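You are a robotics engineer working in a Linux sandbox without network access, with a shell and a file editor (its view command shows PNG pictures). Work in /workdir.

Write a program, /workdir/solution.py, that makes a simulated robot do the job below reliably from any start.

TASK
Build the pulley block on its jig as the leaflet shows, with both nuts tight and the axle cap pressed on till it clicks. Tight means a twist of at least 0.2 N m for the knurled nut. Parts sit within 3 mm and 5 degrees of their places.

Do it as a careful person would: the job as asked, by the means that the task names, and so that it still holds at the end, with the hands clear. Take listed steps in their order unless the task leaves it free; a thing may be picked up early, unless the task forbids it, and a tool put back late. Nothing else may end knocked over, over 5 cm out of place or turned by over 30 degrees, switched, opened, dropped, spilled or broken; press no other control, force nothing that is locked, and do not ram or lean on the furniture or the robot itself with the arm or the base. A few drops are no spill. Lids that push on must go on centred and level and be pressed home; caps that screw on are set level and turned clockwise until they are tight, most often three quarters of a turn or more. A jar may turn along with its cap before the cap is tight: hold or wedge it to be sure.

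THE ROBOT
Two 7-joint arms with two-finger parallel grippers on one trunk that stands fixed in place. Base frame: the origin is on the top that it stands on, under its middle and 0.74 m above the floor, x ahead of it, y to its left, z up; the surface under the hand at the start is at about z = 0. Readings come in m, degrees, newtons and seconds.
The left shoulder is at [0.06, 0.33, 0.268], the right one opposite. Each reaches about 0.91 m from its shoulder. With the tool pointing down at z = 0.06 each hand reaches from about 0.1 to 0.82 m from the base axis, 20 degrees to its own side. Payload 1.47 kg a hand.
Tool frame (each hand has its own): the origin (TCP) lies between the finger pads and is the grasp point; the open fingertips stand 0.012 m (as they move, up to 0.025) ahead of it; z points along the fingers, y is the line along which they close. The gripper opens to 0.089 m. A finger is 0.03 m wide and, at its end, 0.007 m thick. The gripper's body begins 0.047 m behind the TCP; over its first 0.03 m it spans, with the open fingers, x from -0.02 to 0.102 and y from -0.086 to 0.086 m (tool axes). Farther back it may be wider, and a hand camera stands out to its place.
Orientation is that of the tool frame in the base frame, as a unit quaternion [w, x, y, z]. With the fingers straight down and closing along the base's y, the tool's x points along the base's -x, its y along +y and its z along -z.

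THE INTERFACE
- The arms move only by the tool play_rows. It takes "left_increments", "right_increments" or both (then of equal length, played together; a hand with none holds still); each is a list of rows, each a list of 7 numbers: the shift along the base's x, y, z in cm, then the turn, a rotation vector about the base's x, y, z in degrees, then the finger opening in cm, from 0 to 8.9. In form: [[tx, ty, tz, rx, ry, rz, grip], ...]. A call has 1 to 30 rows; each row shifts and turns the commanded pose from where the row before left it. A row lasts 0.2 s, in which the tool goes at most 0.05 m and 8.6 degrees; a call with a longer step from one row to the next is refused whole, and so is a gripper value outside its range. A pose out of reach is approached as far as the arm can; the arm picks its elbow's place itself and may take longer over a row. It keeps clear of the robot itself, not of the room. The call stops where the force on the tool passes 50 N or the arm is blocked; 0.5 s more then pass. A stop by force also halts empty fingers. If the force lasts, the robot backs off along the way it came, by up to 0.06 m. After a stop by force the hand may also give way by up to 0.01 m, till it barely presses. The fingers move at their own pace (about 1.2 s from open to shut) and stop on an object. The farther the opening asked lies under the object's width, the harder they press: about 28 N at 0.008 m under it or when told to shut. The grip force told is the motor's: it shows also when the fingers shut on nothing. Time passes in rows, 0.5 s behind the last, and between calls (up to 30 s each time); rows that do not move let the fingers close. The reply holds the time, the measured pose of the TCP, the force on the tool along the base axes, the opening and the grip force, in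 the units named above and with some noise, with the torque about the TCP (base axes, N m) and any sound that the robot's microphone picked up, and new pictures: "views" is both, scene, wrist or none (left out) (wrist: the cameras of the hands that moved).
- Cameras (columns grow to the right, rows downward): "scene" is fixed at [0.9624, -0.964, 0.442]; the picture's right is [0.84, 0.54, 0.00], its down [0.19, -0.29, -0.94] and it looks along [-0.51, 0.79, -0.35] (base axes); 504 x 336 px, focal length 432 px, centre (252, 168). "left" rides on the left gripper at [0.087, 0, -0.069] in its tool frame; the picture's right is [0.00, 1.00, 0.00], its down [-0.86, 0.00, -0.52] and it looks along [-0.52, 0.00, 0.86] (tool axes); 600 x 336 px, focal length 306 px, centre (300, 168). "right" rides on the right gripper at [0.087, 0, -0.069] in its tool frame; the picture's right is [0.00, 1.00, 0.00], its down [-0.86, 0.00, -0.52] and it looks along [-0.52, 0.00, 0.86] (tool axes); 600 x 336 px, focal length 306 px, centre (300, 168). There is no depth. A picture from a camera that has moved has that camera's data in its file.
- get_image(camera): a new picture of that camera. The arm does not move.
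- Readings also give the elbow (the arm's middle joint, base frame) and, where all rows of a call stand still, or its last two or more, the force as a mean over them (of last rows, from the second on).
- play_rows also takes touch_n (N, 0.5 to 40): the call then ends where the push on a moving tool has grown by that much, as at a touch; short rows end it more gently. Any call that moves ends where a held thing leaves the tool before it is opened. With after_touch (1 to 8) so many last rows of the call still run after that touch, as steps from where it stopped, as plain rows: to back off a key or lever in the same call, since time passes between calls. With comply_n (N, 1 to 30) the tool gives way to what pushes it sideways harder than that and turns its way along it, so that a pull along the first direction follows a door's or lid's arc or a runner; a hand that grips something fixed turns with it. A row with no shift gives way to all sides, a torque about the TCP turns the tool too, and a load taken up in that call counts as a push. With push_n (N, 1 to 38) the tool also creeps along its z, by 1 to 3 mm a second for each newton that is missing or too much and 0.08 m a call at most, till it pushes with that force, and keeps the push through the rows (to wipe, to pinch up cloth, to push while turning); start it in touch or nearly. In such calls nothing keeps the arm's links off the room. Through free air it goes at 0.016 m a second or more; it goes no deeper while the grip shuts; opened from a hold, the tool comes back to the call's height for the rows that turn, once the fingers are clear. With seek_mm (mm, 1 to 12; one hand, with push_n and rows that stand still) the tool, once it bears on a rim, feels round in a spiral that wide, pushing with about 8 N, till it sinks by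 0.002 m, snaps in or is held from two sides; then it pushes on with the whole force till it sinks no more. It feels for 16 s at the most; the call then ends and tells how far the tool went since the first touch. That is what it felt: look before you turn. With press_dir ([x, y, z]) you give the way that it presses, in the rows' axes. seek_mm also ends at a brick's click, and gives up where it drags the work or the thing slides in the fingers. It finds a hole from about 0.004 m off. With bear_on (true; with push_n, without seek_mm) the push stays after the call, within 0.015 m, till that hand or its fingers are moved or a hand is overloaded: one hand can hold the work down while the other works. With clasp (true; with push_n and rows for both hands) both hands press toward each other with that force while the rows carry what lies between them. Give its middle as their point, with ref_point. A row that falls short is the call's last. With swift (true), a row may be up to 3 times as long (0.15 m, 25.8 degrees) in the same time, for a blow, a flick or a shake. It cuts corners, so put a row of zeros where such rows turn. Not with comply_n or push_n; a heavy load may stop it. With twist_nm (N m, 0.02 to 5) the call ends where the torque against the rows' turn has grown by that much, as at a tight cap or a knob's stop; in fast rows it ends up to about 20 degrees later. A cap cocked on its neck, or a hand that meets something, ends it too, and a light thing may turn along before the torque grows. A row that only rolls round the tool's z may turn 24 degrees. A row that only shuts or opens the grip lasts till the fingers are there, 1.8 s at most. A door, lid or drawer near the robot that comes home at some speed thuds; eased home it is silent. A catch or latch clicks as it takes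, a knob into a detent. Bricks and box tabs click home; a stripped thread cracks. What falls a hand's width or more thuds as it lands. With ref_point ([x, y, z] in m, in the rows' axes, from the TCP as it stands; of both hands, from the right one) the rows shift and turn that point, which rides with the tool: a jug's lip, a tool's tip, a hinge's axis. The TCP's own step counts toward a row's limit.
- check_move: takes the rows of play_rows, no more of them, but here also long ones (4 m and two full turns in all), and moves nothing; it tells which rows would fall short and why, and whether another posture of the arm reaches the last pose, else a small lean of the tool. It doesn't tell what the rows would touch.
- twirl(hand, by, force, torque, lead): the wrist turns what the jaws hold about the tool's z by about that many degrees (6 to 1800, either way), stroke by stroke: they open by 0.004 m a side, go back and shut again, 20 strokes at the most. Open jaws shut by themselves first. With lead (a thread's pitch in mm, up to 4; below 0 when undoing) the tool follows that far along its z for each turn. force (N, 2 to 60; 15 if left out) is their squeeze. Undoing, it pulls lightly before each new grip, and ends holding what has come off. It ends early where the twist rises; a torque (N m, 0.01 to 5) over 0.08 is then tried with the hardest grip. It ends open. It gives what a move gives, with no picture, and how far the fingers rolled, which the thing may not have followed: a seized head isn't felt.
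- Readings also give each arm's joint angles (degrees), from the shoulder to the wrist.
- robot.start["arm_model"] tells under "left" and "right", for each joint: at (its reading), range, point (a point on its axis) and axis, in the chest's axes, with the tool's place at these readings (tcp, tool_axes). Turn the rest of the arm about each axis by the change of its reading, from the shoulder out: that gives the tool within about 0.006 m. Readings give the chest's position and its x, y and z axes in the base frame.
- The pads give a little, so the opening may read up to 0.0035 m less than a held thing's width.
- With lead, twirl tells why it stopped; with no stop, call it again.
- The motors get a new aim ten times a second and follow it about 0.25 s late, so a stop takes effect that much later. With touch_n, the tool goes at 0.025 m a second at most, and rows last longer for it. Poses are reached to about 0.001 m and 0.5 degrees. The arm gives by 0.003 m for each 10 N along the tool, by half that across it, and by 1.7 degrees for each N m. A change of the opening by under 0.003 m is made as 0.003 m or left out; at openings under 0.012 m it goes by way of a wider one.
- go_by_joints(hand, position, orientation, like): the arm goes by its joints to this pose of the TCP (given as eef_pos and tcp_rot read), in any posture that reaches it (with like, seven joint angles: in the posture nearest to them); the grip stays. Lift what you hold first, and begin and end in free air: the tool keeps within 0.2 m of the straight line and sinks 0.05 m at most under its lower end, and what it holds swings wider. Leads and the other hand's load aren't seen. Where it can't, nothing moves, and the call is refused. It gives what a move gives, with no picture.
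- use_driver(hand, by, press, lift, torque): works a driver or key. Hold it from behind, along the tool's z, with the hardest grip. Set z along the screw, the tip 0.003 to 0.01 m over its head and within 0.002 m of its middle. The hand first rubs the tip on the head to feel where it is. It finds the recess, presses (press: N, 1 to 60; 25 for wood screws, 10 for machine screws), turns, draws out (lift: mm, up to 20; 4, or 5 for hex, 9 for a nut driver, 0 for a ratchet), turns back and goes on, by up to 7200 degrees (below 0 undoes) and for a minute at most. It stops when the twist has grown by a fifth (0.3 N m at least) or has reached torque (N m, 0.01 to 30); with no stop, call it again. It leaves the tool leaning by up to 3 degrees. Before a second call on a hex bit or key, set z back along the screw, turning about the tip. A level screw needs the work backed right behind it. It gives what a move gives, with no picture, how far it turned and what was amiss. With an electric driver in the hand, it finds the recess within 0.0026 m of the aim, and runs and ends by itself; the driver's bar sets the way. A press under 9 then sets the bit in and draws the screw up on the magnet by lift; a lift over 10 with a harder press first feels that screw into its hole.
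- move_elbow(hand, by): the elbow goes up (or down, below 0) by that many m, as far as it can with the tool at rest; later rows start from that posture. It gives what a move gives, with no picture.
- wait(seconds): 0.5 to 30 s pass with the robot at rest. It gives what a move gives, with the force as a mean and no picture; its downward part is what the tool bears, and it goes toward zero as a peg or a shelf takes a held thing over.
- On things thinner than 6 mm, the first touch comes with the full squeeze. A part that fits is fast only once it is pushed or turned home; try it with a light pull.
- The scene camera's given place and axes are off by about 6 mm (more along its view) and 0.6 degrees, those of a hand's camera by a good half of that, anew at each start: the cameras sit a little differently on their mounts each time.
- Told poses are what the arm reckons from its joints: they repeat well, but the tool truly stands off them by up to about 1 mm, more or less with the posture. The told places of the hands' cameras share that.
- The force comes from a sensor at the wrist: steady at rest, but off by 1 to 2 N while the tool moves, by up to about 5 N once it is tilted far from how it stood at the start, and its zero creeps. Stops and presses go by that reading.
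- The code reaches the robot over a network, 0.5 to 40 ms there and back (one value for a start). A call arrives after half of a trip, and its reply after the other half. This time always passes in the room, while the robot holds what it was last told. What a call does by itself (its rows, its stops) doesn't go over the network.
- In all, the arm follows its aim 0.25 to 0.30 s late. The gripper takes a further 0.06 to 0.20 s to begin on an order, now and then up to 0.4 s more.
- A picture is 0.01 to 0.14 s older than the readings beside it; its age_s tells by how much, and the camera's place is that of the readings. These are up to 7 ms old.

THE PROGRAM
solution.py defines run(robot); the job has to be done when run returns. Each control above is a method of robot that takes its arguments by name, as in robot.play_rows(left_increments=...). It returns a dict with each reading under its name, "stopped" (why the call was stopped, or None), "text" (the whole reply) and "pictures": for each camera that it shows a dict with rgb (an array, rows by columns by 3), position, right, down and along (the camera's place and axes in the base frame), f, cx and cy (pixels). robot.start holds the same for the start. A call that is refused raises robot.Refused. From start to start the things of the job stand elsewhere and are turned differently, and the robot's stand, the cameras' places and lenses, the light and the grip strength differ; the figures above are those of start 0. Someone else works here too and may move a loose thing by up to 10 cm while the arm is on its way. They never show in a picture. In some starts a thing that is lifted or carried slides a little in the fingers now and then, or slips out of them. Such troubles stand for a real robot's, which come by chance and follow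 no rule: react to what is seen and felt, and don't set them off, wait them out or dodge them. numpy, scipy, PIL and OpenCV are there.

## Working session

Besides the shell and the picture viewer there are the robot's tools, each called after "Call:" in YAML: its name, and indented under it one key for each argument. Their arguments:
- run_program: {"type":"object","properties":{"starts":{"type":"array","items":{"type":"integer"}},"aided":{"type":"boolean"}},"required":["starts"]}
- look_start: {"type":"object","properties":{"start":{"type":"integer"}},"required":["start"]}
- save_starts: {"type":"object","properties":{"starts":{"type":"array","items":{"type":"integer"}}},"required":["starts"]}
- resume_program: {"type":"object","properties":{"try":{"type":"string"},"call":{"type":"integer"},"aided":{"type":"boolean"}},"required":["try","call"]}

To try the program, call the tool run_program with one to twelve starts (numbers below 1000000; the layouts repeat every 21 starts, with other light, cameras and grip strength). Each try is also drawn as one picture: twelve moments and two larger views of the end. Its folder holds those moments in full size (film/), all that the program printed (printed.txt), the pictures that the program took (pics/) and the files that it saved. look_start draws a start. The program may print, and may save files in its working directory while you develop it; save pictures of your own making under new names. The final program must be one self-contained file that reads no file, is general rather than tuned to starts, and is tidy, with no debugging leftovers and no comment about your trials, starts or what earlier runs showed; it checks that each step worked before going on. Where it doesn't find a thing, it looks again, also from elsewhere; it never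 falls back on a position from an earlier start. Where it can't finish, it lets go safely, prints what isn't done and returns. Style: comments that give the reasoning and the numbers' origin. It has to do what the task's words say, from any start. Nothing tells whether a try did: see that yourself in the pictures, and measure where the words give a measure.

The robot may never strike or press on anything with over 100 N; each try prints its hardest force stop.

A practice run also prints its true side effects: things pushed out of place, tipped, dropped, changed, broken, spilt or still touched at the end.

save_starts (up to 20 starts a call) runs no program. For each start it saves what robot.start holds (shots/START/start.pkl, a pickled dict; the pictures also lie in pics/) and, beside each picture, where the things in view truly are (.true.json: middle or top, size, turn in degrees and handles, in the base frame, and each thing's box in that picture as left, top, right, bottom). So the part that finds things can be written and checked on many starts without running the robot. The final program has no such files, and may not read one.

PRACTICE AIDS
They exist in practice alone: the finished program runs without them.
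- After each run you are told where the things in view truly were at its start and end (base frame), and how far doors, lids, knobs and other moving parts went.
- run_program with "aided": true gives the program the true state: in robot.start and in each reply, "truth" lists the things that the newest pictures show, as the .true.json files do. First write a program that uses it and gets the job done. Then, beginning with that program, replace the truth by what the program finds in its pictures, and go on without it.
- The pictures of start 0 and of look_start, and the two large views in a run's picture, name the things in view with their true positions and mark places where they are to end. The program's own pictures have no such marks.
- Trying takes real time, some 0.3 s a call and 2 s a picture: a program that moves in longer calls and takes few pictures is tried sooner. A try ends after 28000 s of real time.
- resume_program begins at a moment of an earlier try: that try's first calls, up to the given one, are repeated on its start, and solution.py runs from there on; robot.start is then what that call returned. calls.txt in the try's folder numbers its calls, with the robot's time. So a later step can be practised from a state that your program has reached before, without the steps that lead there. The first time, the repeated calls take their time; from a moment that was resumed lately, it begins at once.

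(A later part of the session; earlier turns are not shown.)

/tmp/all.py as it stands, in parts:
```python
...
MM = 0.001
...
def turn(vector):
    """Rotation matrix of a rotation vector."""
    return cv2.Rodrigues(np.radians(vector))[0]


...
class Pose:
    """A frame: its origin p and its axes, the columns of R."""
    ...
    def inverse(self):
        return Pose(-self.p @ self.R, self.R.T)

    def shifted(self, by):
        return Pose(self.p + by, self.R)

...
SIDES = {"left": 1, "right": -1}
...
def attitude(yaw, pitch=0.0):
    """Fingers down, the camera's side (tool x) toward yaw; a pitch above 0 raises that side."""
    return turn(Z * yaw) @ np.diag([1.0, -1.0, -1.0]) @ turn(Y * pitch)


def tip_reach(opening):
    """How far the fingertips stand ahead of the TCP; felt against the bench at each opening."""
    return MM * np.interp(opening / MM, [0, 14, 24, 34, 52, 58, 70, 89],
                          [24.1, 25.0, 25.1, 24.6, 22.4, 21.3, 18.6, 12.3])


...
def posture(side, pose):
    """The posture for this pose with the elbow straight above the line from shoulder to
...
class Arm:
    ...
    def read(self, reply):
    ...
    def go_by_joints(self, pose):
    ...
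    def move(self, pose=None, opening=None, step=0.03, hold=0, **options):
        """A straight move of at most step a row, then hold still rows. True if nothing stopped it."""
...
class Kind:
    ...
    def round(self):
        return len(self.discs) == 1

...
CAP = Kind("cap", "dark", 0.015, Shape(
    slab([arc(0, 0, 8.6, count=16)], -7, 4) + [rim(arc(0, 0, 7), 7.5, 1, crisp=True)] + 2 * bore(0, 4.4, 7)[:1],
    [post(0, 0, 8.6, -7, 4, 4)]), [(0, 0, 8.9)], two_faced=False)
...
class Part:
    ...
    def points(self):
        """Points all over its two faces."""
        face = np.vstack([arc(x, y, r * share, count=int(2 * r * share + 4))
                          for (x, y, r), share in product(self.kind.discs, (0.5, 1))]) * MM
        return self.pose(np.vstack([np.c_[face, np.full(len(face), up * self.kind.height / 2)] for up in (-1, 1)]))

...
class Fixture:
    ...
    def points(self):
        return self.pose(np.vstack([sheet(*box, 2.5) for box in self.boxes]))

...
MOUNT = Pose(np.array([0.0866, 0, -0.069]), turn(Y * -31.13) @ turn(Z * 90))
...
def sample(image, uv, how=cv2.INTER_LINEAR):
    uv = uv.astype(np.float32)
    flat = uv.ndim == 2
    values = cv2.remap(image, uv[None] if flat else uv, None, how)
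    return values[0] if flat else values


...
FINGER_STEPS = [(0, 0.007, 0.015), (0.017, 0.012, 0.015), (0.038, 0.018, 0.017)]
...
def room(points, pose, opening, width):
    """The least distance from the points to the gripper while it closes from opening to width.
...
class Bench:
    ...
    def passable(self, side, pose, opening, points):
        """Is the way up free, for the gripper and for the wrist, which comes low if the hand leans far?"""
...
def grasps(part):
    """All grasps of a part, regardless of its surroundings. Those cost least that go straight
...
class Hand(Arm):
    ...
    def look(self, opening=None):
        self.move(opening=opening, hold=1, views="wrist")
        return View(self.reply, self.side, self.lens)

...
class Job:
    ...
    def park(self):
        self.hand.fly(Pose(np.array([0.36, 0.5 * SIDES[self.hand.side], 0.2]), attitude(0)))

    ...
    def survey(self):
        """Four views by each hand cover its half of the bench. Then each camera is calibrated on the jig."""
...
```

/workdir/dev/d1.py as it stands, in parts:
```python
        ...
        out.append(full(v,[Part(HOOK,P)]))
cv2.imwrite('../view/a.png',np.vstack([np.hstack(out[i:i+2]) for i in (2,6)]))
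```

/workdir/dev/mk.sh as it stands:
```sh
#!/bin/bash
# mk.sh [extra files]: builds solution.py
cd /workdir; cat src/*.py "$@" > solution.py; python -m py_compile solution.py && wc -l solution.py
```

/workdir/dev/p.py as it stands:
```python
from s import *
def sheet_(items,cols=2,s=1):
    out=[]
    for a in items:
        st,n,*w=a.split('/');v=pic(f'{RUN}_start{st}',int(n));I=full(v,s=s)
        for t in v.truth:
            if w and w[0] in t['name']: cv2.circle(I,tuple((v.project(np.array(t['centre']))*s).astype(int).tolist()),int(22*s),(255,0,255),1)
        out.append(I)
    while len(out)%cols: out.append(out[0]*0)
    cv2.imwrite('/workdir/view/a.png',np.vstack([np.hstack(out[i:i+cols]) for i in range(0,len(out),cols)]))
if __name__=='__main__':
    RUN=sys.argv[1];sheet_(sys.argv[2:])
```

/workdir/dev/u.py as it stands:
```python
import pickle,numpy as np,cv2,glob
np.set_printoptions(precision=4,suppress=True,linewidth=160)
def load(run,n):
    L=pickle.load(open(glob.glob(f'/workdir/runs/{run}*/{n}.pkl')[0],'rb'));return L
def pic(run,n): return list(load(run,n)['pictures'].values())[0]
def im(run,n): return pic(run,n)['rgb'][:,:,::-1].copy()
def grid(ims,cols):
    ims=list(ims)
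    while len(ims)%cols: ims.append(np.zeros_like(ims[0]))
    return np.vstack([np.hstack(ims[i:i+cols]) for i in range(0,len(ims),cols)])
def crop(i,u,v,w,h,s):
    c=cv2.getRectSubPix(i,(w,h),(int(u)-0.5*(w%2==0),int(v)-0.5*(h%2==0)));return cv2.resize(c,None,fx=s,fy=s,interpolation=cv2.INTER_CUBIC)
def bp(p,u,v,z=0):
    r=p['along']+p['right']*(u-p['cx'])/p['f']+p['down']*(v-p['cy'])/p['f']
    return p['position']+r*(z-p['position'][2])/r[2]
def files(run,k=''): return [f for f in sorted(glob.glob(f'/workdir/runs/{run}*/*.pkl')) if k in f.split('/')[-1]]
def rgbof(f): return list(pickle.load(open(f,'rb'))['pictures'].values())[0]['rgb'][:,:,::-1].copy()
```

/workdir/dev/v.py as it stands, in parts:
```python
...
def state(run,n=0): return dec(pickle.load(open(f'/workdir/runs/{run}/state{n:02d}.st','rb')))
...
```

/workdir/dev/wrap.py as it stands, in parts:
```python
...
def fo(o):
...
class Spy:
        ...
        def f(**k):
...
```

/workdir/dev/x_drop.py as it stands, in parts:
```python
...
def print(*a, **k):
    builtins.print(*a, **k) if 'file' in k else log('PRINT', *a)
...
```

```bash
cd /workdir; cat dev/x_wash.py
```

```text
import random, json
def _run(robot):
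    job = Job(robot); job.survey(); B = job.bench
    rnd = random.Random(int(np.asarray(robot.start['pictures']['scene']['rgb']).sum()))
    part = max([p for p in B.loose if p.kind is WASHER], key=lambda p: -(plan_grasp(B, p, None, []) or Grasp(0,0,0,999)).cost)
    job.pick(part, plan_grasp(B, part, None, []), None); h = job.hand
    pts = np.vstack([B.fixed] + [p.points() for p in B.loose])
    c = max([p for p in B.free_places(SHEAVE) if .36 < apart(p, shoulder(h.side)) < .5], key=lambda p: min(apart(pts.T, p).min(), .12) + .02 * rnd.random())
    P = Pose(c + Z * .026, attitude(0)); h.fly(P.at_height(HOVER)); h.go(P); h.release(); h.go(P.at_height(HOVER))
    out = open('res.txt', 'w')
    def where(c):
        v = h.look(0.04)
        ps = [match([v], WASHER, Pose(v.camera.p + (g.p - v.camera.p) * (v.camera.p[2] - .0008) / (v.camera.p[2] - g.p[2]), UPRIGHT), [10, 10, 0, 0, 0, 0], (12, 4)) for g in blobs(v, WASHER, 3) + [Pose(c + Z * .0008, UPRIGHT)]]
        p = max([p for p in ps if apart(p.pose.p, c) < .05], key=lambda p: p.score); return p.pose.p * [1, 1, 0], p.score
    pitches = [30, 40, 50, 60]; rnd.shuffle(pitches)
    for pitch in pitches:
        yaws = list(range(0, 360, 15)); rnd.shuffle(yaws)
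        def G(yaw, off):
            R = attitude(yaw, pitch); return Pose(c - R @ [-.015, 0, .0251] - attitude(yaw)[:, 0] * off * MM, R)
        yaw = next((y for y in yaws if all(posture(h.side, G(y, o)) and B.passable(h.side, G(y, o).shifted(Z * MM), .04, B.points(c)) and room(B.points(c), G(y, o).shifted(Z * MM), .04, .02) > .01 for o in (-15, 15))), None)
        if yaw is None: continue
        try:
            h.fly(Pose(c + Z * HOVER, attitude(heading(c - shoulder(h.side))))); h.fly(B.way_up(h.side, G(yaw, 0))[2])
            for k in range(10):
                h.go(G(yaw, 0).shifted(Z * .04), opening=.04); c, sc = where(c)
                off, push, ask = rnd.uniform(-5.5, 2.5), rnd.choice([0, 2, 4, 7]), rnd.choice([.020, .018])
                g = G(yaw, off); fw = attitude(yaw)[:, 0]
                now = lambda: [round(float((c - h.pose([-.015, 0, .0251])) @ fw / MM), 1), round(float(h.pose([-.015, 0, .0251])[2] / MM), 1)]
                h.go(g.shifted(Z * .004), opening=.031); h.move(g.shifted(-Z * .004), step=.001, touch_n=2)
                if push:
                    h.press(push, 3); a = now(); h.press(push, 3, opening=ask)
                else:
                    a = now(); h.move(g.at_height(h.pose.p[2] - .0003), opening=.031); h.move(opening=ask)
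                b, w, fz = now(), h.width, h.force[2]; down = h.pose
                ok = h.move(down.shifted(Z * .016), step=.002) and h.move(down.shifted(Z * .016 + X * .03)) and h.move(down.shifted(Z * .016))
                print(json.dumps(dict(side=h.side, pitch=pitch, yaw=round(wrap(yaw - heading(c - shoulder(h.side)))), off=round(off, 1), push=push, ask=ask, a=a, b=b, w=w, fz=fz, w2=h.width, ok=bool(ok and h.width > .021), sc=round(sc, 2))), file=out, flush=True)
                if h.width > .021: h.move(down.shifted(Z * .0015))
                h.move(opening=.034)
        except (Trouble, robot.Refused) as e: print(pitch, e)
        job.rise()
```

```bash
cd /workdir/runs; ls */res.txt; cat > /tmp/w.py <<'E'
import json,glob,numpy as np
R=[json.loads(l) for f in glob.glob('/workdir/runs/*/res.txt') for l in open(f) if '"pitch"' in l and '"off"' in l]
print(len(R))
for p in (30,40,50,60):
    print('pitch',p)
    for r in sorted([r for r in R if r['pitch']==p],key=lambda r:r['a'][0]) if p>=50 else []: print('  ',r['a'],r['b'],'push',r['push'],r['ask'],round(r['w']*1e3,1),round(r['w2']*1e3,1),'OK' if r['ok'] else '--',end=';')
    print(np.mean([r['ok'] for r in R if r['pitch']==p]))
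E
python /tmp/w.py; sed -n '453,460p' 021_start39/calls.txt | cut -c1-250
```

```text
018_start10/res.txt
018_start12/res.txt
018_start13/res.txt
018_start3/res.txt
018_start4/res.txt
018_start6/res.txt
018_start8/res.txt
018_start9/res.txt
019_start15/res.txt
019_start16/res.txt
019_start17/res.txt
019_start18/res.txt
019_start20/res.txt
019_start8/res.txt
320
pitch 30
0.2
pitch 40
0.375
pitch 50
   [-6.0, 0.0] [-5.9, 0.7] push 0 0.018 18.8 18.1 --;   [-5.9, -0.0] [-6.3, 0.2] push 4 0.02 19.6 18.4 --;   [-5.7, -0.2] [-5.6, 0.3] push 0 0.02 20.8 19.6 --;   [-5.6, -0.2] [-5.5, 0.0] push 4 0.018 22.0 22.0 OK;   [-5.6, -0.1] [-4.9, 1.0] push 0 0.018 18.9 17.8 --;   [-5.4, -0.1] [-4.8, 0.1] push 4 0.02 21.1 20.0 --;   [-5.4, -0.4] [-4.8, -0.2] push 2 0.02 22.1 22.1 OK;   [-5.4, -0.6] [-5.1, -0.5] push 7 0.02 20.0 20.0 --;   [-5.3, -0.1] [-5.5, 0.2] push 4 0.02 20.4 19.6 --;   [-5.2, -0.1] [-5.4, 0.6] push 2 0.02 19.9 19.9 --;   [-5.2, -0.2] [-4.4, -0.1] push 7 0.02 18.8 21.1 OK;   [-5.1, -0.1] [-5.0, 0.2] push 2 0.02 20.7 19.5 --;   [-5.1, -0.6] [-4.8, -0.3] push 2 0.018 17.9 17.7 --;   [-5.0, -0.2] [-4.4, -0.0] push 4 0.018 17.0 18.1 --;   [-4.9, -0.1] [-4.4, 0.0] push 7 0.018 22.1 22.1 OK;   [-4.8, 0.3] [-4.6, 0.2] push 7 0.02 22.0 22.0 OK;   [-4.7, -0.2] [-4.6, 0.1] push 0 0.018 18.8 17.6 --;   [-4.5, -0.4] [-4.7, 0.1] push 0 0.02 20.7 19.9 --;   [-4.2, 0.2] [-4.1, 0.4] push 4 0.02 22.0 22.0 OK;   [-4.2, -0.3] [-3.7, 0.0] push 7 0.018 22.3 22.3 OK;   [-4.1, -0.7] [-4.8, -0.2] push 0 0.018 17.7 17.7 --;   [-3.5, -0.1] [-3.0, 0.2] push 4 0.018 22.8 22.8 OK;   [-3.4, -0.1] [-4.1, 0.2] push 0 0.018 22.3 15.6 --;   [-3.3, -0.2] [-3.0, -0.0] push 4 0.018 22.3 22.3 OK;   [-3.2, 0.1] [-3.0, 0.3] push 0 0.018 22.0 22.0 OK;   [-3.2, -0.2] [-5.0, 1.5] push 0 0.018 16.4 18.7 --;   [-3.2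, -0.4] [-3.2, -0.1] push 0 0.02 20.3 20.3 --;   [-3.0, 0.1] [-3.2, 1.3] push 2 0.02 19.1 18.7 --;   [-2.9, -0.2] [-2.1, -0.1] push 7 0.02 20.9 20.0 --;   [-2.8, 0.1] [-4.1, 0.5] push 0 0.02 22.0 22.0 OK;   [-2.8, 0.0] [-3.9, 1.8] push 7 0.02 19.5 19.9 --;   [-2.7, -0.1] [-2.7, 0.2] push 7 0.018 22.0 22.0 OK;   [-2.7, -0.3] [-2.9, -0.0] push 2 0.02 22.1 22.1 OK;   [-2.6, -0.2] [-3.1, 0.1] push 2 0.02 20.4 19.6 --;   [-2.5, 0.0] [-2.3, 1.7] push 2 0.018 18.5 14.1 --;   [-2.5, -0.2] [-3.4, 1.4] push 4 0.018 19.2 18.1 --;   [-2.4, -0.2] [-4.6, 0.3] push 0 0.02 20.8 19.9 --;   [-2.4, -0.3] [-2.2, 1.9] push 2 0.018 16.0 19.2 --;   [-2.2, -0.4] [-1.9, -0.1] push 4 0.02 22.1 22.1 OK;   [-2.1, -0.4] [-2.5, -0.2] push 2 0.018 22.1 22.1 OK;   [-2.0, -0.4] [-2.3, -0.2] push 2 0.018 22.3 22.3 OK;   [-2.0, -0.7] [-2.1, -0.5] push 0 0.02 20.0 20.0 --;   [-1.9, -0.5] [-1.1, -0.0] push 7 0.02 23.7 19.6 --;   [-1.7, -0.2] [-0.5, -0.0] push 7 0.018 22.1 22.1 OK;   [-1.7, -0.1] [-1.1, 0.1] push 4 0.018 22.2 22.2 OK;   [-1.7, -0.3] [-1.5, 0.0] push 2 0.02 22.3 22.3 OK;   [-1.4, -0.2] [-1.1, 0.0] push 7 0.02 22.1 22.1 OK;   [-1.3, -0.1] [-1.9, 0.2] push 2 0.02 22.0 22.0 OK;   [-1.3, -0.3] [-1.4, 0.3] push 0 0.02 22.6 22.2 OK;   [-1.3, -0.1] [-0.7, 0.2] push 0 0.02 22.1 22.1 OK;   [-1.1, -0.1] [-0.7, 0.2] push 4 0.018 22.8 16.1 --;   [-1.0, 0.1] [-0.9, 0.3] push 7 0.018 22.0 22.0 OK;   [-1.0, -0.0] [-0.4, -0.0] push 4 0.018 22.1 22.1 OK;   [-1.0, -0.2] [0.1, -0.2] push 4 0.02 22.1 22.1 OK;   [-0.9, -0.3] [-0.4, 2.0] push 2 0.02 18.3 18.3 --;   [-0.7, -0.1] [1.1, 0.1] push 0 0.02 22.1 22.1 OK;   [-0.6, 0.0] [0.0, 0.1] push 4 0.018 18.3 17.6 --;   [-0.6, -0.7] [-1.1, -0.4] push 4 0.018 17.7 17.2 --;   [-0.4, -0.7] [-0.2, -0.4] push 4 0.018 17.7 17.2 --;   [-0.1, -0.1] [0.3, 0.2] push 7 0.018 22.3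 22.3 OK;   [0.1, -0.7] [-0.4, -0.5] push 4 0.02 18.5 21.3 OK;   [0.2, -0.2] [0.1, -0.0] push 2 0.02 20.4 20.0 --;   [0.2, -0.4] [0.4, -0.1] push 4 0.02 22.1 22.1 OK;   [0.4, -0.3] [0.5, -0.1] push 0 0.018 22.1 22.1 OK;   [0.5, -0.1] [1.7, 0.2] push 0 0.018 19.2 18.1 --;   [0.5, -0.0] [1.5, 0.1] push 0 0.02 22.1 22.1 OK;   [0.8, -0.6] [0.6, -0.3] push 4 0.02 18.5 18.5 --;   [0.9, -0.2] [1.3, 0.1] push 4 0.018 22.3 22.3 OK;   [1.2, 0.1] [1.3, 0.4] push 0 0.02 22.0 22.0 OK;   [1.2, -0.2] [1.9, -0.1] push 4 0.02 20.4 18.9 --;   [1.2, -0.1] [1.8, 0.1] push 7 0.018 22.2 22.2 OK;   [1.6, -0.8] [1.5, -0.5] push 4 0.018 17.7 17.7 --;   [1.7, -0.3] [1.7, 0.4] push 0 0.02 20.4 20.0 --;   [2.0, 0.1] [2.0, 0.3] push 4 0.018 22.0 22.0 OK;   [2.3, -0.2] [2.8, -0.0] push 4 0.018 18.0 17.5 --;   [2.3, -0.2] [3.4, -0.1] push 7 0.018 20.0 17.8 --;   [2.3, -0.0] [2.4, 0.2] push 2 0.02 20.7 19.5 --;   [2.5, -0.1] [3.7, 0.1] push 7 0.018 21.6 21.6 OK;   [2.6, -0.2] [2.9, 0.5] push 0 0.018 19.2 17.8 --;   [2.9, -0.2] [2.1, 0.3] push 0 0.018 22.1 22.1 OK;0.475
pitch 60
   [-6.2, -0.4] [-5.7, -0.1] push 7 0.018 20.4 17.9 --;   [-6.0, -0.2] [-4.4, 0.1] push 0 0.018 22.1 22.1 OK;   [-5.9, -0.1] [-5.9, 1.0] push 2 0.018 18.5 17.9 --;   [-5.7, -0.1] [-4.8, 0.2] push 2 0.02 22.1 22.1 OK;   [-5.4, 0.4] [-4.6, 0.4] push 4 0.018 22.0 22.0 OK;   [-5.1, 0.3] [-4.5, 0.6] push 7 0.018 22.0 22.0 OK;   [-5.1, -0.1] [-4.4, -0.1] push 0 0.018 21.8 21.8 OK;   [-5.0, -0.2] [-5.6, 1.1] push 2 0.018 18.5 17.8 --;   [-5.0, 0.6] [-4.9, 0.6] push 0 0.02 22.4 22.4 OK;   [-4.8, 0.2] [-5.0, 1.6] push 2 0.018 18.5 17.9 --;   [-4.6, -0.2] [-4.9, 0.1] push 0 0.02 20.0 20.0 --;   [-4.5, -0.1] [-4.6, 0.0] push 2 0.02 22.1 22.1 OK;   [-4.1, -0.2] [-3.6, -0.1] push 4 0.02 22.4 22.4 OK;   [-4.1, 0.3] [-4.0, 0.5] push 7 0.018 21.3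 17.9 --;   [-3.6, 0.4] [-3.5, 0.6] push 2 0.02 22.0 22.0 OK;   [-3.4, -0.1] [-3.2, 0.0] push 2 0.02 22.1 22.1 OK;   [-3.4, -0.2] [-3.3, -0.0] push 0 0.018 22.6 22.6 OK;   [-3.4, 0.5] [-3.4, 0.7] push 0 0.018 22.4 22.4 OK;   [-3.2, 0.3] [-2.2, 0.3] push 0 0.02 22.0 22.0 OK;   [-3.1, -0.4] [-2.5, 0.0] push 4 0.02 22.7 22.7 OK;   [-3.1, -0.1] [-2.9, 0.1] push 4 0.02 23.7 19.2 --;   [-3.0, -0.2] [-3.2, 0.2] push 4 0.018 22.1 22.1 OK;   [-2.9, 0.1] [-0.1, 0.5] push 0 0.018 22.0 22.0 OK;   [-2.8, -0.3] [-2.7, 0.0] push 2 0.02 22.8 20.0 --;   [-2.7, -0.2] [-2.0, -0.2] push 7 0.02 22.1 22.1 OK;   [-2.6, -0.1] [-2.7, 0.1] push 7 0.02 22.1 22.1 OK;   [-2.5, 0.3] [-2.4, 0.5] push 2 0.018 22.0 22.0 OK;   [-2.2, -0.3] [-2.2, -0.0] push 2 0.02 21.8 21.8 OK;   [-2.1, -0.3] [-1.7, -0.0] push 2 0.018 22.1 22.1 OK;   [-2.0, -0.2] [-1.7, 0.2] push 2 0.018 24.1 24.1 OK;   [-2.0, -0.3] [-1.1, -0.0] push 0 0.018 22.1 22.1 OK;   [-1.8, -0.2] [-1.1, 0.2] push 7 0.018 22.8 22.8 OK;   [-1.8, -0.2] [-1.5, -0.2] push 7 0.02 22.4 22.4 OK;   [-1.8, 0.2] [-1.5, 0.4] push 2 0.02 22.9 22.9 OK;   [-1.7, -0.2] [-1.9, -0.0] push 2 0.018 22.7 22.7 OK;   [-1.6, -0.2] [-0.4, 0.0] push 0 0.02 22.1 22.1 OK;   [-1.6, 0.2] [-0.9, 0.2] push 7 0.02 23.7 22.9 OK;   [-1.6, 0.5] [-1.7, 0.7] push 0 0.02 22.9 20.0 --;   [-1.5, -0.1] [-1.5, 0.1] push 0 0.018 22.1 22.1 OK;   [-1.5, 0.0] [-1.3, 0.2] push 2 0.02 21.8 21.8 OK;   [-1.4, 0.3] [-0.9, 0.5] push 4 0.02 22.4 22.4 OK;   [-1.3, -0.1] [-1.2, 0.1] push 2 0.02 21.8 21.8 OK;   [-1.3, -0.2] [-1.9, -0.0] push 0 0.018 22.1 22.1 OK;   [-1.2, 0.2] [-0.4, 0.6] push 7 0.02 22.0 22.0 OK;   [-1.2, -0.2] [-2.2, -0.0] push 0 0.018 22.7 22.7 OK;   [-1.0, -0.2] [-0.7, 0.1] push 4 0.02 22.4 22.4 OK;   [-0.7, 0.3] [0.1, 0.6] push 7 0.02 22.0 22.0 OK;   [-0.7, -0.4] [-0.0, -0.3] push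 2 0.02 22.1 22.1 OK;   [-0.6, -0.2] [0.1, 0.1] push 4 0.018 22.8 22.8 OK;   [-0.5, -0.0] [-0.7, 0.1] push 2 0.018 21.8 21.8 OK;   [-0.5, -0.3] [-0.1, -0.1] push 0 0.018 22.1 22.1 OK;   [-0.4, 0.3] [0.3, 0.2] push 7 0.018 22.9 22.9 OK;   [-0.1, -0.1] [1.6, 0.1] push 0 0.02 22.4 22.4 OK;   [-0.1, 0.2] [0.3, 0.4] push 7 0.018 22.4 22.4 OK;   [0.4, -0.1] [1.1, 0.2] push 7 0.02 19.6 18.8 --;   [0.6, -0.3] [1.2, 0.0] push 4 0.02 22.4 22.4 OK;   [0.7, -0.2] [0.7, -0.2] push 4 0.018 22.4 22.4 OK;   [0.8, -0.1] [1.8, 0.2] push 7 0.02 21.1 20.0 --;   [0.8, -0.1] [1.1, 0.2] push 4 0.018 17.0 16.3 --;   [0.9, -0.2] [1.2, 0.2] push 4 0.018 17.6 17.6 --;   [0.9, -0.2] [1.7, 0.0] push 7 0.018 18.1 17.6 --;   [0.9, -0.3] [1.1, -0.2] push 4 0.02 21.8 21.8 OK;   [0.9, -0.2] [1.2, -0.1] push 7 0.02 21.8 21.8 OK;   [1.1, -0.2] [1.1, -0.1] push 7 0.02 22.1 22.1 OK;   [1.1, -0.3] [1.1, -0.1] push 0 0.02 22.1 22.1 OK;   [1.4, -0.1] [1.3, -0.0] push 2 0.018 21.8 21.8 OK;   [1.4, -0.2] [1.6, 0.0] push 2 0.02 18.9 21.1 OK;   [1.5, -0.2] [2.3, -0.0] push 4 0.018 18.1 17.8 --;   [1.5, -0.3] [2.0, 0.1] push 7 0.018 21.8 21.8 OK;   [1.6, 0.1] [1.9, 0.3] push 0 0.02 22.0 22.0 OK;   [1.9, -0.3] [1.7, -0.1] push 2 0.02 22.1 22.1 OK;   [2.0, 0.1] [0.6, 0.2] push 0 0.018 22.1 17.5 --;   [2.0, -0.4] [2.6, -0.1] push 4 0.02 21.8 21.8 OK;   [2.0, -0.3] [2.0, -0.1] push 2 0.018 22.0 22.0 OK;   [2.1, -0.4] [2.3, -0.1] push 7 0.018 18.1 17.8 --;   [2.1, -0.1] [2.7, 0.1] push 4 0.02 21.8 21.8 OK;   [2.1, -0.1] [2.4, 0.2] push 4 0.02 21.8 21.8 OK;   [2.2, 0.2] [2.5, 0.3] push 7 0.018 22.0 22.0 OK;   [2.4, -0.3] [2.5, -0.1] push 0 0.018 22.1 22.1 OK;   [2.5, -0.1] [1.3, 0.0] push 0 0.02 22.1 22.1 OK;0.7875
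453 761.8 s play_rows
454 762.5 s play_rows
455 764.9 s play_rows
456 766.0 s play_rows
457 767.4 s play_rows
458 769.1 s play_rows
459 772.1 s play_rows
460 773.0 s play_rows
```

```bash
cd /workdir/dev; cat > /tmp/a.py <<'E'
from v import *
S=state('021_start105',19);B=S['bench'];print(fo(B.loose))
part=[p for p in B.loose if p.kind is CAP and p.pose.p[0]>.6][0]
pts=B.points(part.pose.p,part)
import collections
c=collections.Counter()
for g in grasps(part):
  for side in SIDES:
    if not posture(side,g.pose): c[side,'post']+=1;continue
    if room(pts,g.pose.shifted(Z*g.spare),g.opening,g.grip.width*MM)<.0002: c[side,'room']+=1;continue
    if not B.passable(side,g.pose,g.opening,pts): c[side,'pass']+=1;continue
    c[side,'ok']+=1
print(c)
for r,k in (('021_start39',16),):
    B=state(r,k)['bench'];P=Pose(np.array([.3896,-.0535,.0307]),attitude(90,60));pts=B.fixed
    print(fo([f.pose for f in B.racks]),room(pts,P,.031,.022))
    loc=P.inverse()(pts[pts[:,2]>.006]);d=np.abs(loc[:,1]);m=(loc[:,2]>-.2)&(np.abs(loc[:,0])<.06)&(d<.09)
    for z0 in np.arange(-.16,.04,.01):
        mm=m&(loc[:,2]>z0)&(loc[:,2]<z0+.01)
        print(round(z0*1e3),[(int(x0*1e3),int(d[mm&(loc[:,0]>x0)].min(initial=.099)*1e3)) for x0 in (-.06,-.05,-.04,-.03,-.025,-.02,-.015,-.01,0)])
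E
python /tmp/a.py 2>&1 | tail -40 || true; PYTHONPATH=. python /tmp/a.py
```

```text
Traceback (most recent call last):
  File "/tmp/a.py", line 1, in <module>
    from v import *
ModuleNotFoundError: No module named 'v'Traceback (most recent call last):
  File "/tmp/a.py", line 1, in <module>
    from v import *
  File "/workdir/dev/v.py", line 4, in <module>
    from all import *
  File "/tmp/all.py", line 8, in <module>
    import cv2
ModuleNotFoundError: No module named 'cv2'
```

```bash
cd /workdir/dev; python p.py 021 39/77 39/75 105/90/cap 105/104/cap; sed -n '/====== 17/,$p' ../runs/021_start53/log.txt | grep -E "twirl|tighten|seen_on|=====|choose|finish" | cut -c1-220
```

```text
[866s c549] ====== 17 nut on the right stud at 88 mm
[872s c552] seen_on_pin [ rope eye on the right stud at 47 mm] -> rope eye(479.2 -65.8 56.6 y88.9 t0.0)s0.37  cpu0.1
[878s c555] seen_on_pin [ hook on the left stud at 47 mm] -> hook(479.3 90.7 53.5 y90.4 t0.0)s0.73  cpu0.2
[878s c555] choose [ nut on the right stud at 88 mm] -> nut(565.0 73.4 7.0 y0.0 t0.0)s0.83  cpu0.0
[971s c575]    twirl None 1040.0 [[0.4803, -0.0479, 0.1206]]
[1034s c577]    twirl None 900.0 [[0.4801, -0.0483, 0.1167]]
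[1080s c579]    twirl the twist at the wrist rose to the torque asked for 283.0 [[0.4793, -0.0489, 0.1145]]
[1083s c581] seen_on_pin [ nut on the right stud at 88 mm] -> nut(479.8 -48.3 94.2 y90.0 t0.0)s0.45  cpu0.1
[1083s c581] tighten [ nut on the right stud at 88 mm] -> True  cpu0.4
[1083s c581] ====== 18 nut on the left stud at 88 mm
[1083s c581] choose [ nut on the left stud at 88 mm] -> nut(330.5 -163.0 7.0 y0.2 t0.0)s0.80  cpu0.0
[1175s c601]    twirl None 1140.0 [[0.479, 0.0466, 0.1203]]
[1238s c603]    twirl None 900.0 [[0.4802, 0.0472, 0.118]]
[1264s c605]    twirl it turns too hard, or the strokes slip, at about 0.24 N m 130.0 [[0.4796, 0.047, 0.1182]]
[1264s c605] tighten [ nut on the left stud at 88 mm] RAISED the nut has not come tight: it turns too hard, or the strokes slip, at about 0.24 N m
[1273s c611] choose [ nut on the left stud at 88 mm] -> nut(478.6 46.4 93.0 y0.0 t0.0)s0.58  cpu2.6
[1297s c615]    twirl the twist at the wrist rose to the torque asked for 1.0 [[0.4799, 0.0478, 0.1118]]
[1300s c617] seen_on_pin [ nut on the left stud at 88 mm] -> nut(479.6 47.7 95.8 y89.9 t0.0)s0.64  cpu0.1
[1300s c617] tighten [ nut on the left stud at 88 mm] -> True  cpu0.1
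[1300s c617] finish [ nut(478.6 46.4 93.0 y0.0 t0.0)s0.58 nut on the left stud at 88 mm] -> True  cpu0.1
[1300s c617] ====== 19 cap on the axle at 86 mm
[1300s c617] choose [ cap on the axle at 86 mm] -> cap(210.8 313.4 7.5 y-0.0 t0.0)s0.63  cpu0.0
[1333s c639] choose [ cap on the axle at 86 mm] -> cap(390.0 299.7 8.1 y0.0 t0.0)s0.40  cpu0.0
```

View /workdir/view/a.png

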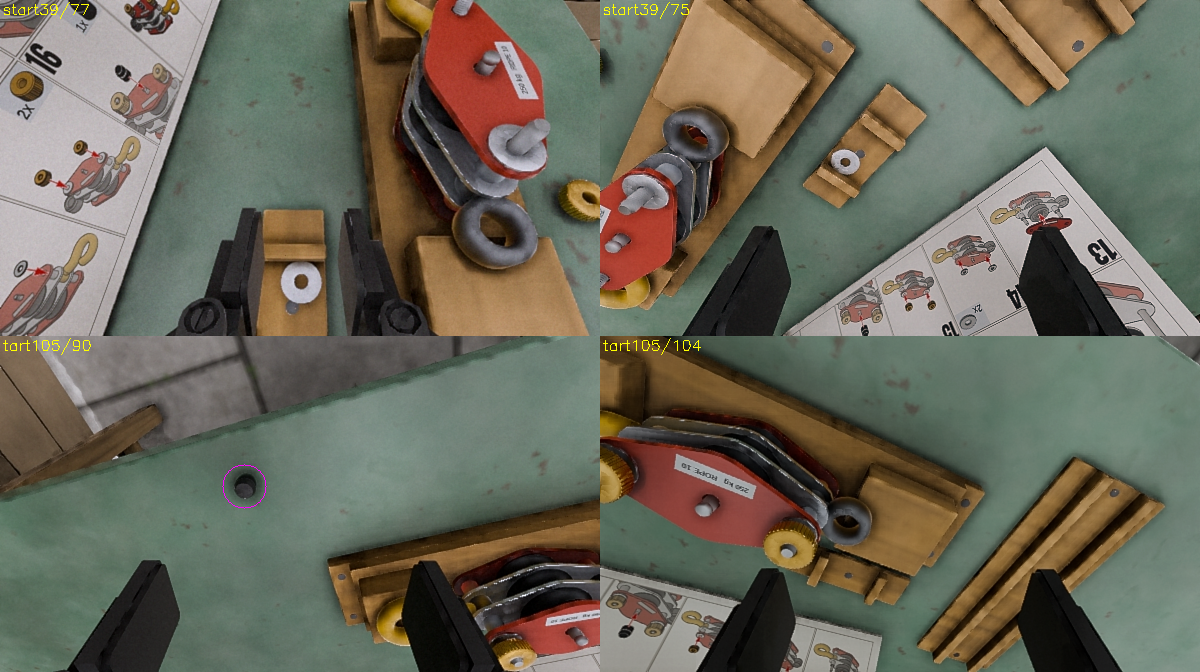

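```bash
cd /workdir/dev; cp /tmp/a.py a_.py; python a_.py; sed -n '/====== 19/,$p' ../runs/021_start53/log.txt | grep -vE "pic " | cut -c1-200
```

```text
[cap(625.8 163.5 7.5 y0.1 t0.0)s0.71 rope eye(637.6 151.2 8.0 y134.7 t0.0)s0.36]
Counter({('left', 'room'): 1000, ('right', 'post'): 916, ('right', 'room'): 284, ('left', 'post'): 200})
[(383.6 -55.0 0.0 y-90.3 t0.0) (441.9 -219.3 0.0 y0.1 t0.0)] 0.002935229544198767
-160 [(-60, 99), (-50, 99), (-40, 99), (-30, 99), (-25, 99), (-20, 99), (-15, 99), (-10, 99), (0, 99)]
-150 [(-60, 99), (-50, 99), (-40, 99), (-30, 99), (-25, 99), (-20, 99), (-15, 99), (-10, 99), (0, 99)]
-140 [(-60, 99), (-50, 99), (-40, 99), (-30, 99), (-25, 99), (-20, 99), (-15, 99), (-10, 99), (0, 99)]
-130 [(-60, 99), (-50, 99), (-40, 99), (-30, 99), (-25, 99), (-20, 99), (-15, 99), (-10, 99), (0, 99)]
-120 [(-60, 99), (-50, 99), (-40, 99), (-30, 99), (-25, 99), (-20, 99), (-15, 99), (-10, 99), (0, 99)]
-110 [(-60, 99), (-50, 99), (-40, 99), (-30, 99), (-25, 99), (-20, 99), (-15, 99), (-10, 99), (0, 99)]
-100 [(-60, 99), (-50, 99), (-40, 99), (-30, 99), (-25, 99), (-20, 99), (-15, 99), (-10, 99), (0, 99)]
-90 [(-60, 99), (-50, 99), (-40, 99), (-30, 99), (-25, 99), (-20, 99), (-15, 99), (-10, 99), (0, 99)]
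-80 [(-60, 99), (-50, 99), (-40, 99), (-30, 99), (-25, 99), (-20, 99), (-15, 99), (-10, 99), (0, 99)]
-70 [(-60, 99), (-50, 99), (-40, 99), (-30, 99), (-25, 99), (-20, 99), (-15, 99), (-10, 99), (0, 99)]
-60 [(-60, 99), (-50, 99), (-40, 99), (-30, 99), (-25, 99), (-20, 99), (-15, 99), (-10, 99), (0, 99)]
-50 [(-60, 45), (-50, 45), (-40, 57), (-30, 57), (-25, 57), (-20, 57), (-15, 57), (-10, 57), (0, 99)]
-40 [(-60, 45), (-50, 45), (-40, 45), (-30, 45), (-25, 57), (-20, 57), (-15, 57), (-10, 57), (0, 57)]
-30 [(-60, 0), (-50, 0), (-40, 0), (-30, 0), (-25, 45), (-20, 45), (-15, 57), (-10, 57), (0, 57)]
-20 [(-60, 0), (-50, 0), (-40, 0), (-30, 0), (-25, 45), (-20, 45), (-15, 45), (-10, 57), (0, 57)]
-10 [(-60, 45), (-50, 45), (-40, 45), (-30, 45), (-25, 45), (-20, 45), (-15, 45), (-10, 45), (0, 57)]
0 [(-60, 45), (-50, 45), (-40, 45), (-30, 45), (-25, 45), (-20, 45), (-15, 45), (-10, 45), (0, 57)]
10 [(-60, 45), (-50, 45), (-40, 45), (-30, 45), (-25, 45), (-20, 45), (-15, 45), (-10, 45), (0, 45)]
20 [(-60, 0), (-50, 0), (-40, 0), (-30, 0), (-25, 0), (-20, 0), (-15, 0), (-10, 0), (0, 45)]
30 [(-60, 0), (-50, 0), (-40, 0), (-30, 0), (-25, 0), (-20, 0), (-15, 0), (-10, 0), (0, 0)]
[1300s c617] ====== 19 cap on the axle at 86 mm
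[1300s c617] choose [ cap on the axle at 86 mm] -> cap(210.8 313.4 7.5 y-0.0 t0.0)s0.63  cpu0.0
[1300s c617] plan_grasp  -> Gleft(210.1 313.4 30.3 y-0.0 t156.0)o30 c36  cpu0.2
[1311s c623] study [ [ ] cap [0.211 0.313 0.008] 0.0250 (210.8 313.4 7.5 y-0.0 t0.0)] -> [cap(211.6 313.6 7.7 y-3.2 t0.6)s0.63]  cpu0.4
[1311s c623] plan_grasp  -> Gleft(210.8 313.8 30.5 y-3.5 t156.0)o30 c36  cpu0.2
[1315s c626] lower  -> 0.0002 (210.5 314.0 39.7 y-3.6 t156.2) w30.0 F[-0.2 -0.2 -0.2] None  cpu0.0
[1318s c628] take  -> None (210.8 314.1 30.0 y-3.6 t156.2) w17.9 F[-0.2 -0.3 -0.1] cap(9.8 0.0 20.1 y-0.0 t156.4)s0.00  cpu0.0
[1322s c631] plan_rest [ left cap(9.8 0.0 20.1 y-0.0 t156.4)s0.00 0.0179 (300.1 304.0 160.2 y-3.6 t156.2)] -> (389.1 300.1 29.9 y-3.6 t156.4)  cpu0.2
[1333s c639] set_down [ [0.3   0.304 0.16 ]] -> None  cpu0.2
[1333s c639] attempt [ cap on the axle at 86 mm] -> None  cpu1.6
[1333s c639] choose [ cap on the axle at 86 mm] -> cap(390.0 299.7 8.1 y0.0 t0.0)s0.40  cpu0.0
[1333s c639] plan_grasp  -> Gleft(390.0 299.7 28.6 y0.0 t180.0)o30 c0  cpu0.2
[1339s c644] study [ [ ] cap [0.39  0.3   0.008] 0.0250 (390.0 299.7 8.1 y0.0 t0.0)] -> [cap(390.2 299.7 7.5 y0.0 t0.0)s0.63]  cpu0.1
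[1339s c644] plan_grasp  -> Gleft(390.2 299.7 28.0 y0.0 t180.0)o30 c0  cpu0.1
[1343s c647] lower  -> -0.0005 (390.3 299.2 36.0 y0.2 t179.7) w28.8 F[ 0.1  0.  -0.4] None  cpu0.0
[1346s c649] take  -> None (390.1 299.2 28.7 y0.2 t179.7) w17.6 F[ 0.   0.  -0.3] cap(0.2 0.0 21.2 y0.2 t179.7)s0.00  cpu0.0
[1354s c654] inspect  -> 0.0004 (479.8 -0.3 160.3 y-90.0 t179.8) w17.6 F[ 0.   0.  -0.4] cap(0.2 0.0 21.6 y0.2 t179.7)s0.40  cpu0.1
[1357s c656] lower  -> 0.0003 (479.9 0.1 120.4 y-89.8 t179.8) w17.6 F[ 0.  -0.1 -0.2] cap(0.2 0.0 21.6 y0.2 t179.7)s0.40  cpu0.0
[1358s c657] lower  -> 0.0003 (479.6 -0.0 117.9 y-89.8 t179.8) w17.6 F[ 0.1 -0.2 -0.2] cap(0.2 0.0 21.6 y0.2 t179.7)s0.40  cpu0.0
[1358s c657] thread [ (479.9 -0.2 119.6 y-90.0 t179.7) 0.0055] -> -0.0017 (479.6 -0.0 117.9 y-89.8 t179.8) w17.6 F[ 0.1 -0.2 -0.2] cap(0.2 0.0 21.6 y0.2 t179.7)s0.40  cpu0.0
[1362s c658]    heard snap
[1362s c658] press [ 28 14] -> None (480.2 -1.6 111.2 y-89.8 t179.9) w17.6 F[-12.6   8.7  28.5] cap(0.2 0.0 21.6 y0.2 t179.7)s0.40 snap cpu0.0
[1362s c659] clicks [ 28] -> True  cpu0.0
[1366s c662] attempt [ cap on the axle at 86 mm] -> True  cpu1.2
```

```bash
cd /workdir/dev; cat > x_shape.py <<'E'
import pickle
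def run(robot):
    job = Job(robot); L, R = job.hands['left'], job.hands['right']
    def go(side, P):
        x, y, z, w = Rotation.from_matrix(P.R).as_quat().tolist(); like = posture(side, P)
        job.hands[side].read(robot.go_by_joints(hand=side, position=P.p.tolist(), orientation=[w, x, y, z], **({'like': like.joints} if like else {}))); job.hands[side].aim = P
    job.survey(); job.park()
    out = []
    c = np.array([.5, -.02, .25])
    A = attitude(90, 31)
    go('right', Pose(c + [0, .04, .23] - A @ MOUNT.p, A))
    for roll in (180, 90, 0):
        try: go('left', Pose(c - Z * (.03 if roll == 0 else 0), attitude(-90, 90) @ turn(Z * roll)))
        except Exception as e: print(roll, e); continue
        for o in (.089, .06, .031, 0):
            L.move(opening=o, hold=1); v = R.look(); L.read(R.reply)
            out.append((roll, L.width, L.pose.p, L.pose.R, v.camera.p, v.camera.R, v.f, v.centre, v.rgb))
    pickle.dump(out, open('shape.pkl', 'wb'))
E
cd ..; dev/mk.sh dev/x_shape.py; cd dev; python - <<'E'
from v import *
c=np.array([.5,-.02,.25]);A=attitude(90,31);P=Pose(c+[0,.04,.23]-A@MOUNT.p,A);print(P.p,posture('right',P))
for r in (180,90,-90,0): print(posture('left',Pose(c,attitude(-90,90)@turn(Z*r))))
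E
```

```text
1663 solution.py
[ 0.5   -0.019  0.376] Posture(joints=[24.35819839345316, -0.12633629216336217, 0.0, 100.27026900859663, 30.193699312738165, 68.89566430559897, -73.99072774702312], wrist=array([ 0.427, -0.164,  0.577]))
Posture(joints=[14.642219389156715, 16.91945861197509, 0.0, 125.11623398404177, 101.63909825171379, 81.05395814158379, 37.05068010259212], wrist=array([0.454, 0.227, 0.311]))
Posture(joints=[14.642219389156715, 16.91945861197509, 0.0, 125.11623398404177, 101.63909825171379, 81.05395814158379, 127.0506801025921], wrist=array([0.454, 0.227, 0.311]))
Posture(joints=[14.642219389156715, 16.91945861197509, 0.0, 125.11623398404177, 101.63909825171379, 81.05395814158379, -52.94931989740789], wrist=array([0.454, 0.227, 0.311]))
Posture(joints=[14.642219389156715, 16.91945861197509, 0.0, 125.11623398404177, 101.63909825171379, 81.05395814158379, -142.9493198974079], wrist=array([0.454, 0.227, 0.311]))
```

```bash
cd /workdir; sed -i 's/\[0, .04, .23\]/[0, .02, .25]/' dev/x_shape.py; dev/mk.sh dev/x_shape.py
```

```text
1663 solution.py
```

Call:
run_program:
  starts: [39]
  aided: true

```text
start 39: the program ran to its end; ended at 121 s after 64 calls; force stops 0; side effects: none; picture: runs/022_start39/film.png
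truly, at the start (base frame, m): bronze bush middle [0.3, 0.283, 0.008], turned 46.0 degrees; iron sheave middle [0.402, 0.412, 0.007], turned 20.0 degrees; steel spacer middle [0.385, 0.147, 0.008], turned 147.0 degrees; steel spacer middle [0.394, 0.063, 0.008], turned 154.0 degrees; divider plate middle [0.534, -0.22, 0.02], turned 88.0 degrees; bronze bush middle [0.607, 0.287, 0.008], turned -117.0 degrees; iron sheave middle [0.48, 0.299, 0.007], turned 95.0 degrees; load hook middle [0.56, -0.37, 0.008], turned -160.0 degrees; rope eye middle [0.406, -0.35, 0.008], turned 69.0 degrees; divider plate middle [0.445, -0.22, 0.02], turned 91.0 degrees; bronze bush middle [0.618, 0.374, 0.008], turned -78.0 degrees; iron sheave middle [0.614, 0.218, 0.007], turned -19.0 degrees; steel spacer middle [0.603, 0.136, 0.008], turned 81.0 degrees; steel spacer middle [0.578, 0.336, 0.008], turned 64.0 degrees; outer cheek middle [0.368, -0.208, 0.02], turned 90.0 degrees; flat washer middle [0.383, -0.085, 0.016], turned 90.0 degrees
truly, at the end (base frame, m): bronze bush middle [0.3, 0.283, 0.008], turned 46.0 degrees; iron sheave middle [0.402, 0.412, 0.007], turned 20.0 degrees; steel spacer middle [0.385, 0.147, 0.008], turned 147.0 degrees; steel spacer middle [0.394, 0.063, 0.008], turned 154.0 degrees; divider plate middle [0.534, -0.22, 0.02], turned 88.0 degrees; bronze bush middle [0.607, 0.287, 0.008], turned -117.0 degrees; iron sheave middle [0.48, 0.299, 0.007], turned 95.0 degrees; load hook middle [0.56, -0.37, 0.008], turned -160.0 degrees; rope eye middle [0.406, -0.35, 0.008], turned 69.0 degrees; divider plate middle [0.445, -0.22, 0.02], turned 91.0 degrees; bronze bush middle [0.618, 0.374, 0.008], turned -78.0 degrees; iron sheave middle [0.614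, 0.218, 0.007], turned -19.0 degrees; steel spacer middle [0.603, 0.136, 0.008], turned 81.0 degrees; steel spacer middle [0.578, 0.336, 0.008], turned 64.0 degrees; outer cheek middle [0.368, -0.208, 0.02], turned 90.0 degrees; flat washer middle [0.383, -0.085, 0.016], turned 90.0 degrees
```

```bash
cd /workdir/dev; cat > a_.py <<'E'
from v import *
D=pickle.load(open('../runs/022_start39/shape.pkl','rb'));out=[]
s=2.2
for roll,w,p,R,cp,cR,f,c,rgb in D:
    if (roll,round(w,2)) not in ((180,.09),(180,.06),(180,.03),(180,0),(90,.03),(0,.03)): continue
    T=Pose(p,R)
    a,z=np.meshgrid(np.arange(-100,100,1/s),np.arange(30,-150,-1/s))
    P=np.dstack([0*a-(10 if roll==180 else -10),a,z]) if roll!=90 else np.dstack([a+20,0*a,z])
    l=(T(P*MM)-cp)@cR;uv=l[...,:2]/l[...,2:]*f+c
    I=(255*(sample(rgb,uv).clip(0,255)/255)**.55).astype(np.uint8)[:,:,::-1].copy()
    for k in range(-100,100,20):
        for zz in range(20,-150,-20): cv2.circle(I,(int((k+100)*s),int((30-zz)*s)),1,(0,0,255),-1)
    if roll!=90:
        tip=tip_reach(w);h=w/2
        pts=[]
        for b,t,_ in FINGER_STEPS+[(tip+.047,max(.052-h,.042),0)]: pts+=[((pts[-1][0] if pts else h),tip-b),(h+t,tip-b)]
        pts+=[(pts[-1][0],-.15)]
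        for sg in (1,-1): cv2.polylines(I,[np.int32([((sg*y*1e3+100)*s,(30-zz*1e3)*s) for y,zz in pts])],False,(0,255,0),1)
    cv2.putText(I,f'{roll} {w}',(2,14),0,.5,(0,255,255),1);out.append(I)
cv2.imwrite('../view/a.png',np.vstack([np.hstack(out[:3]),np.hstack(out[3:6])]))
E
python a_.py
```

```text
(no output)
```

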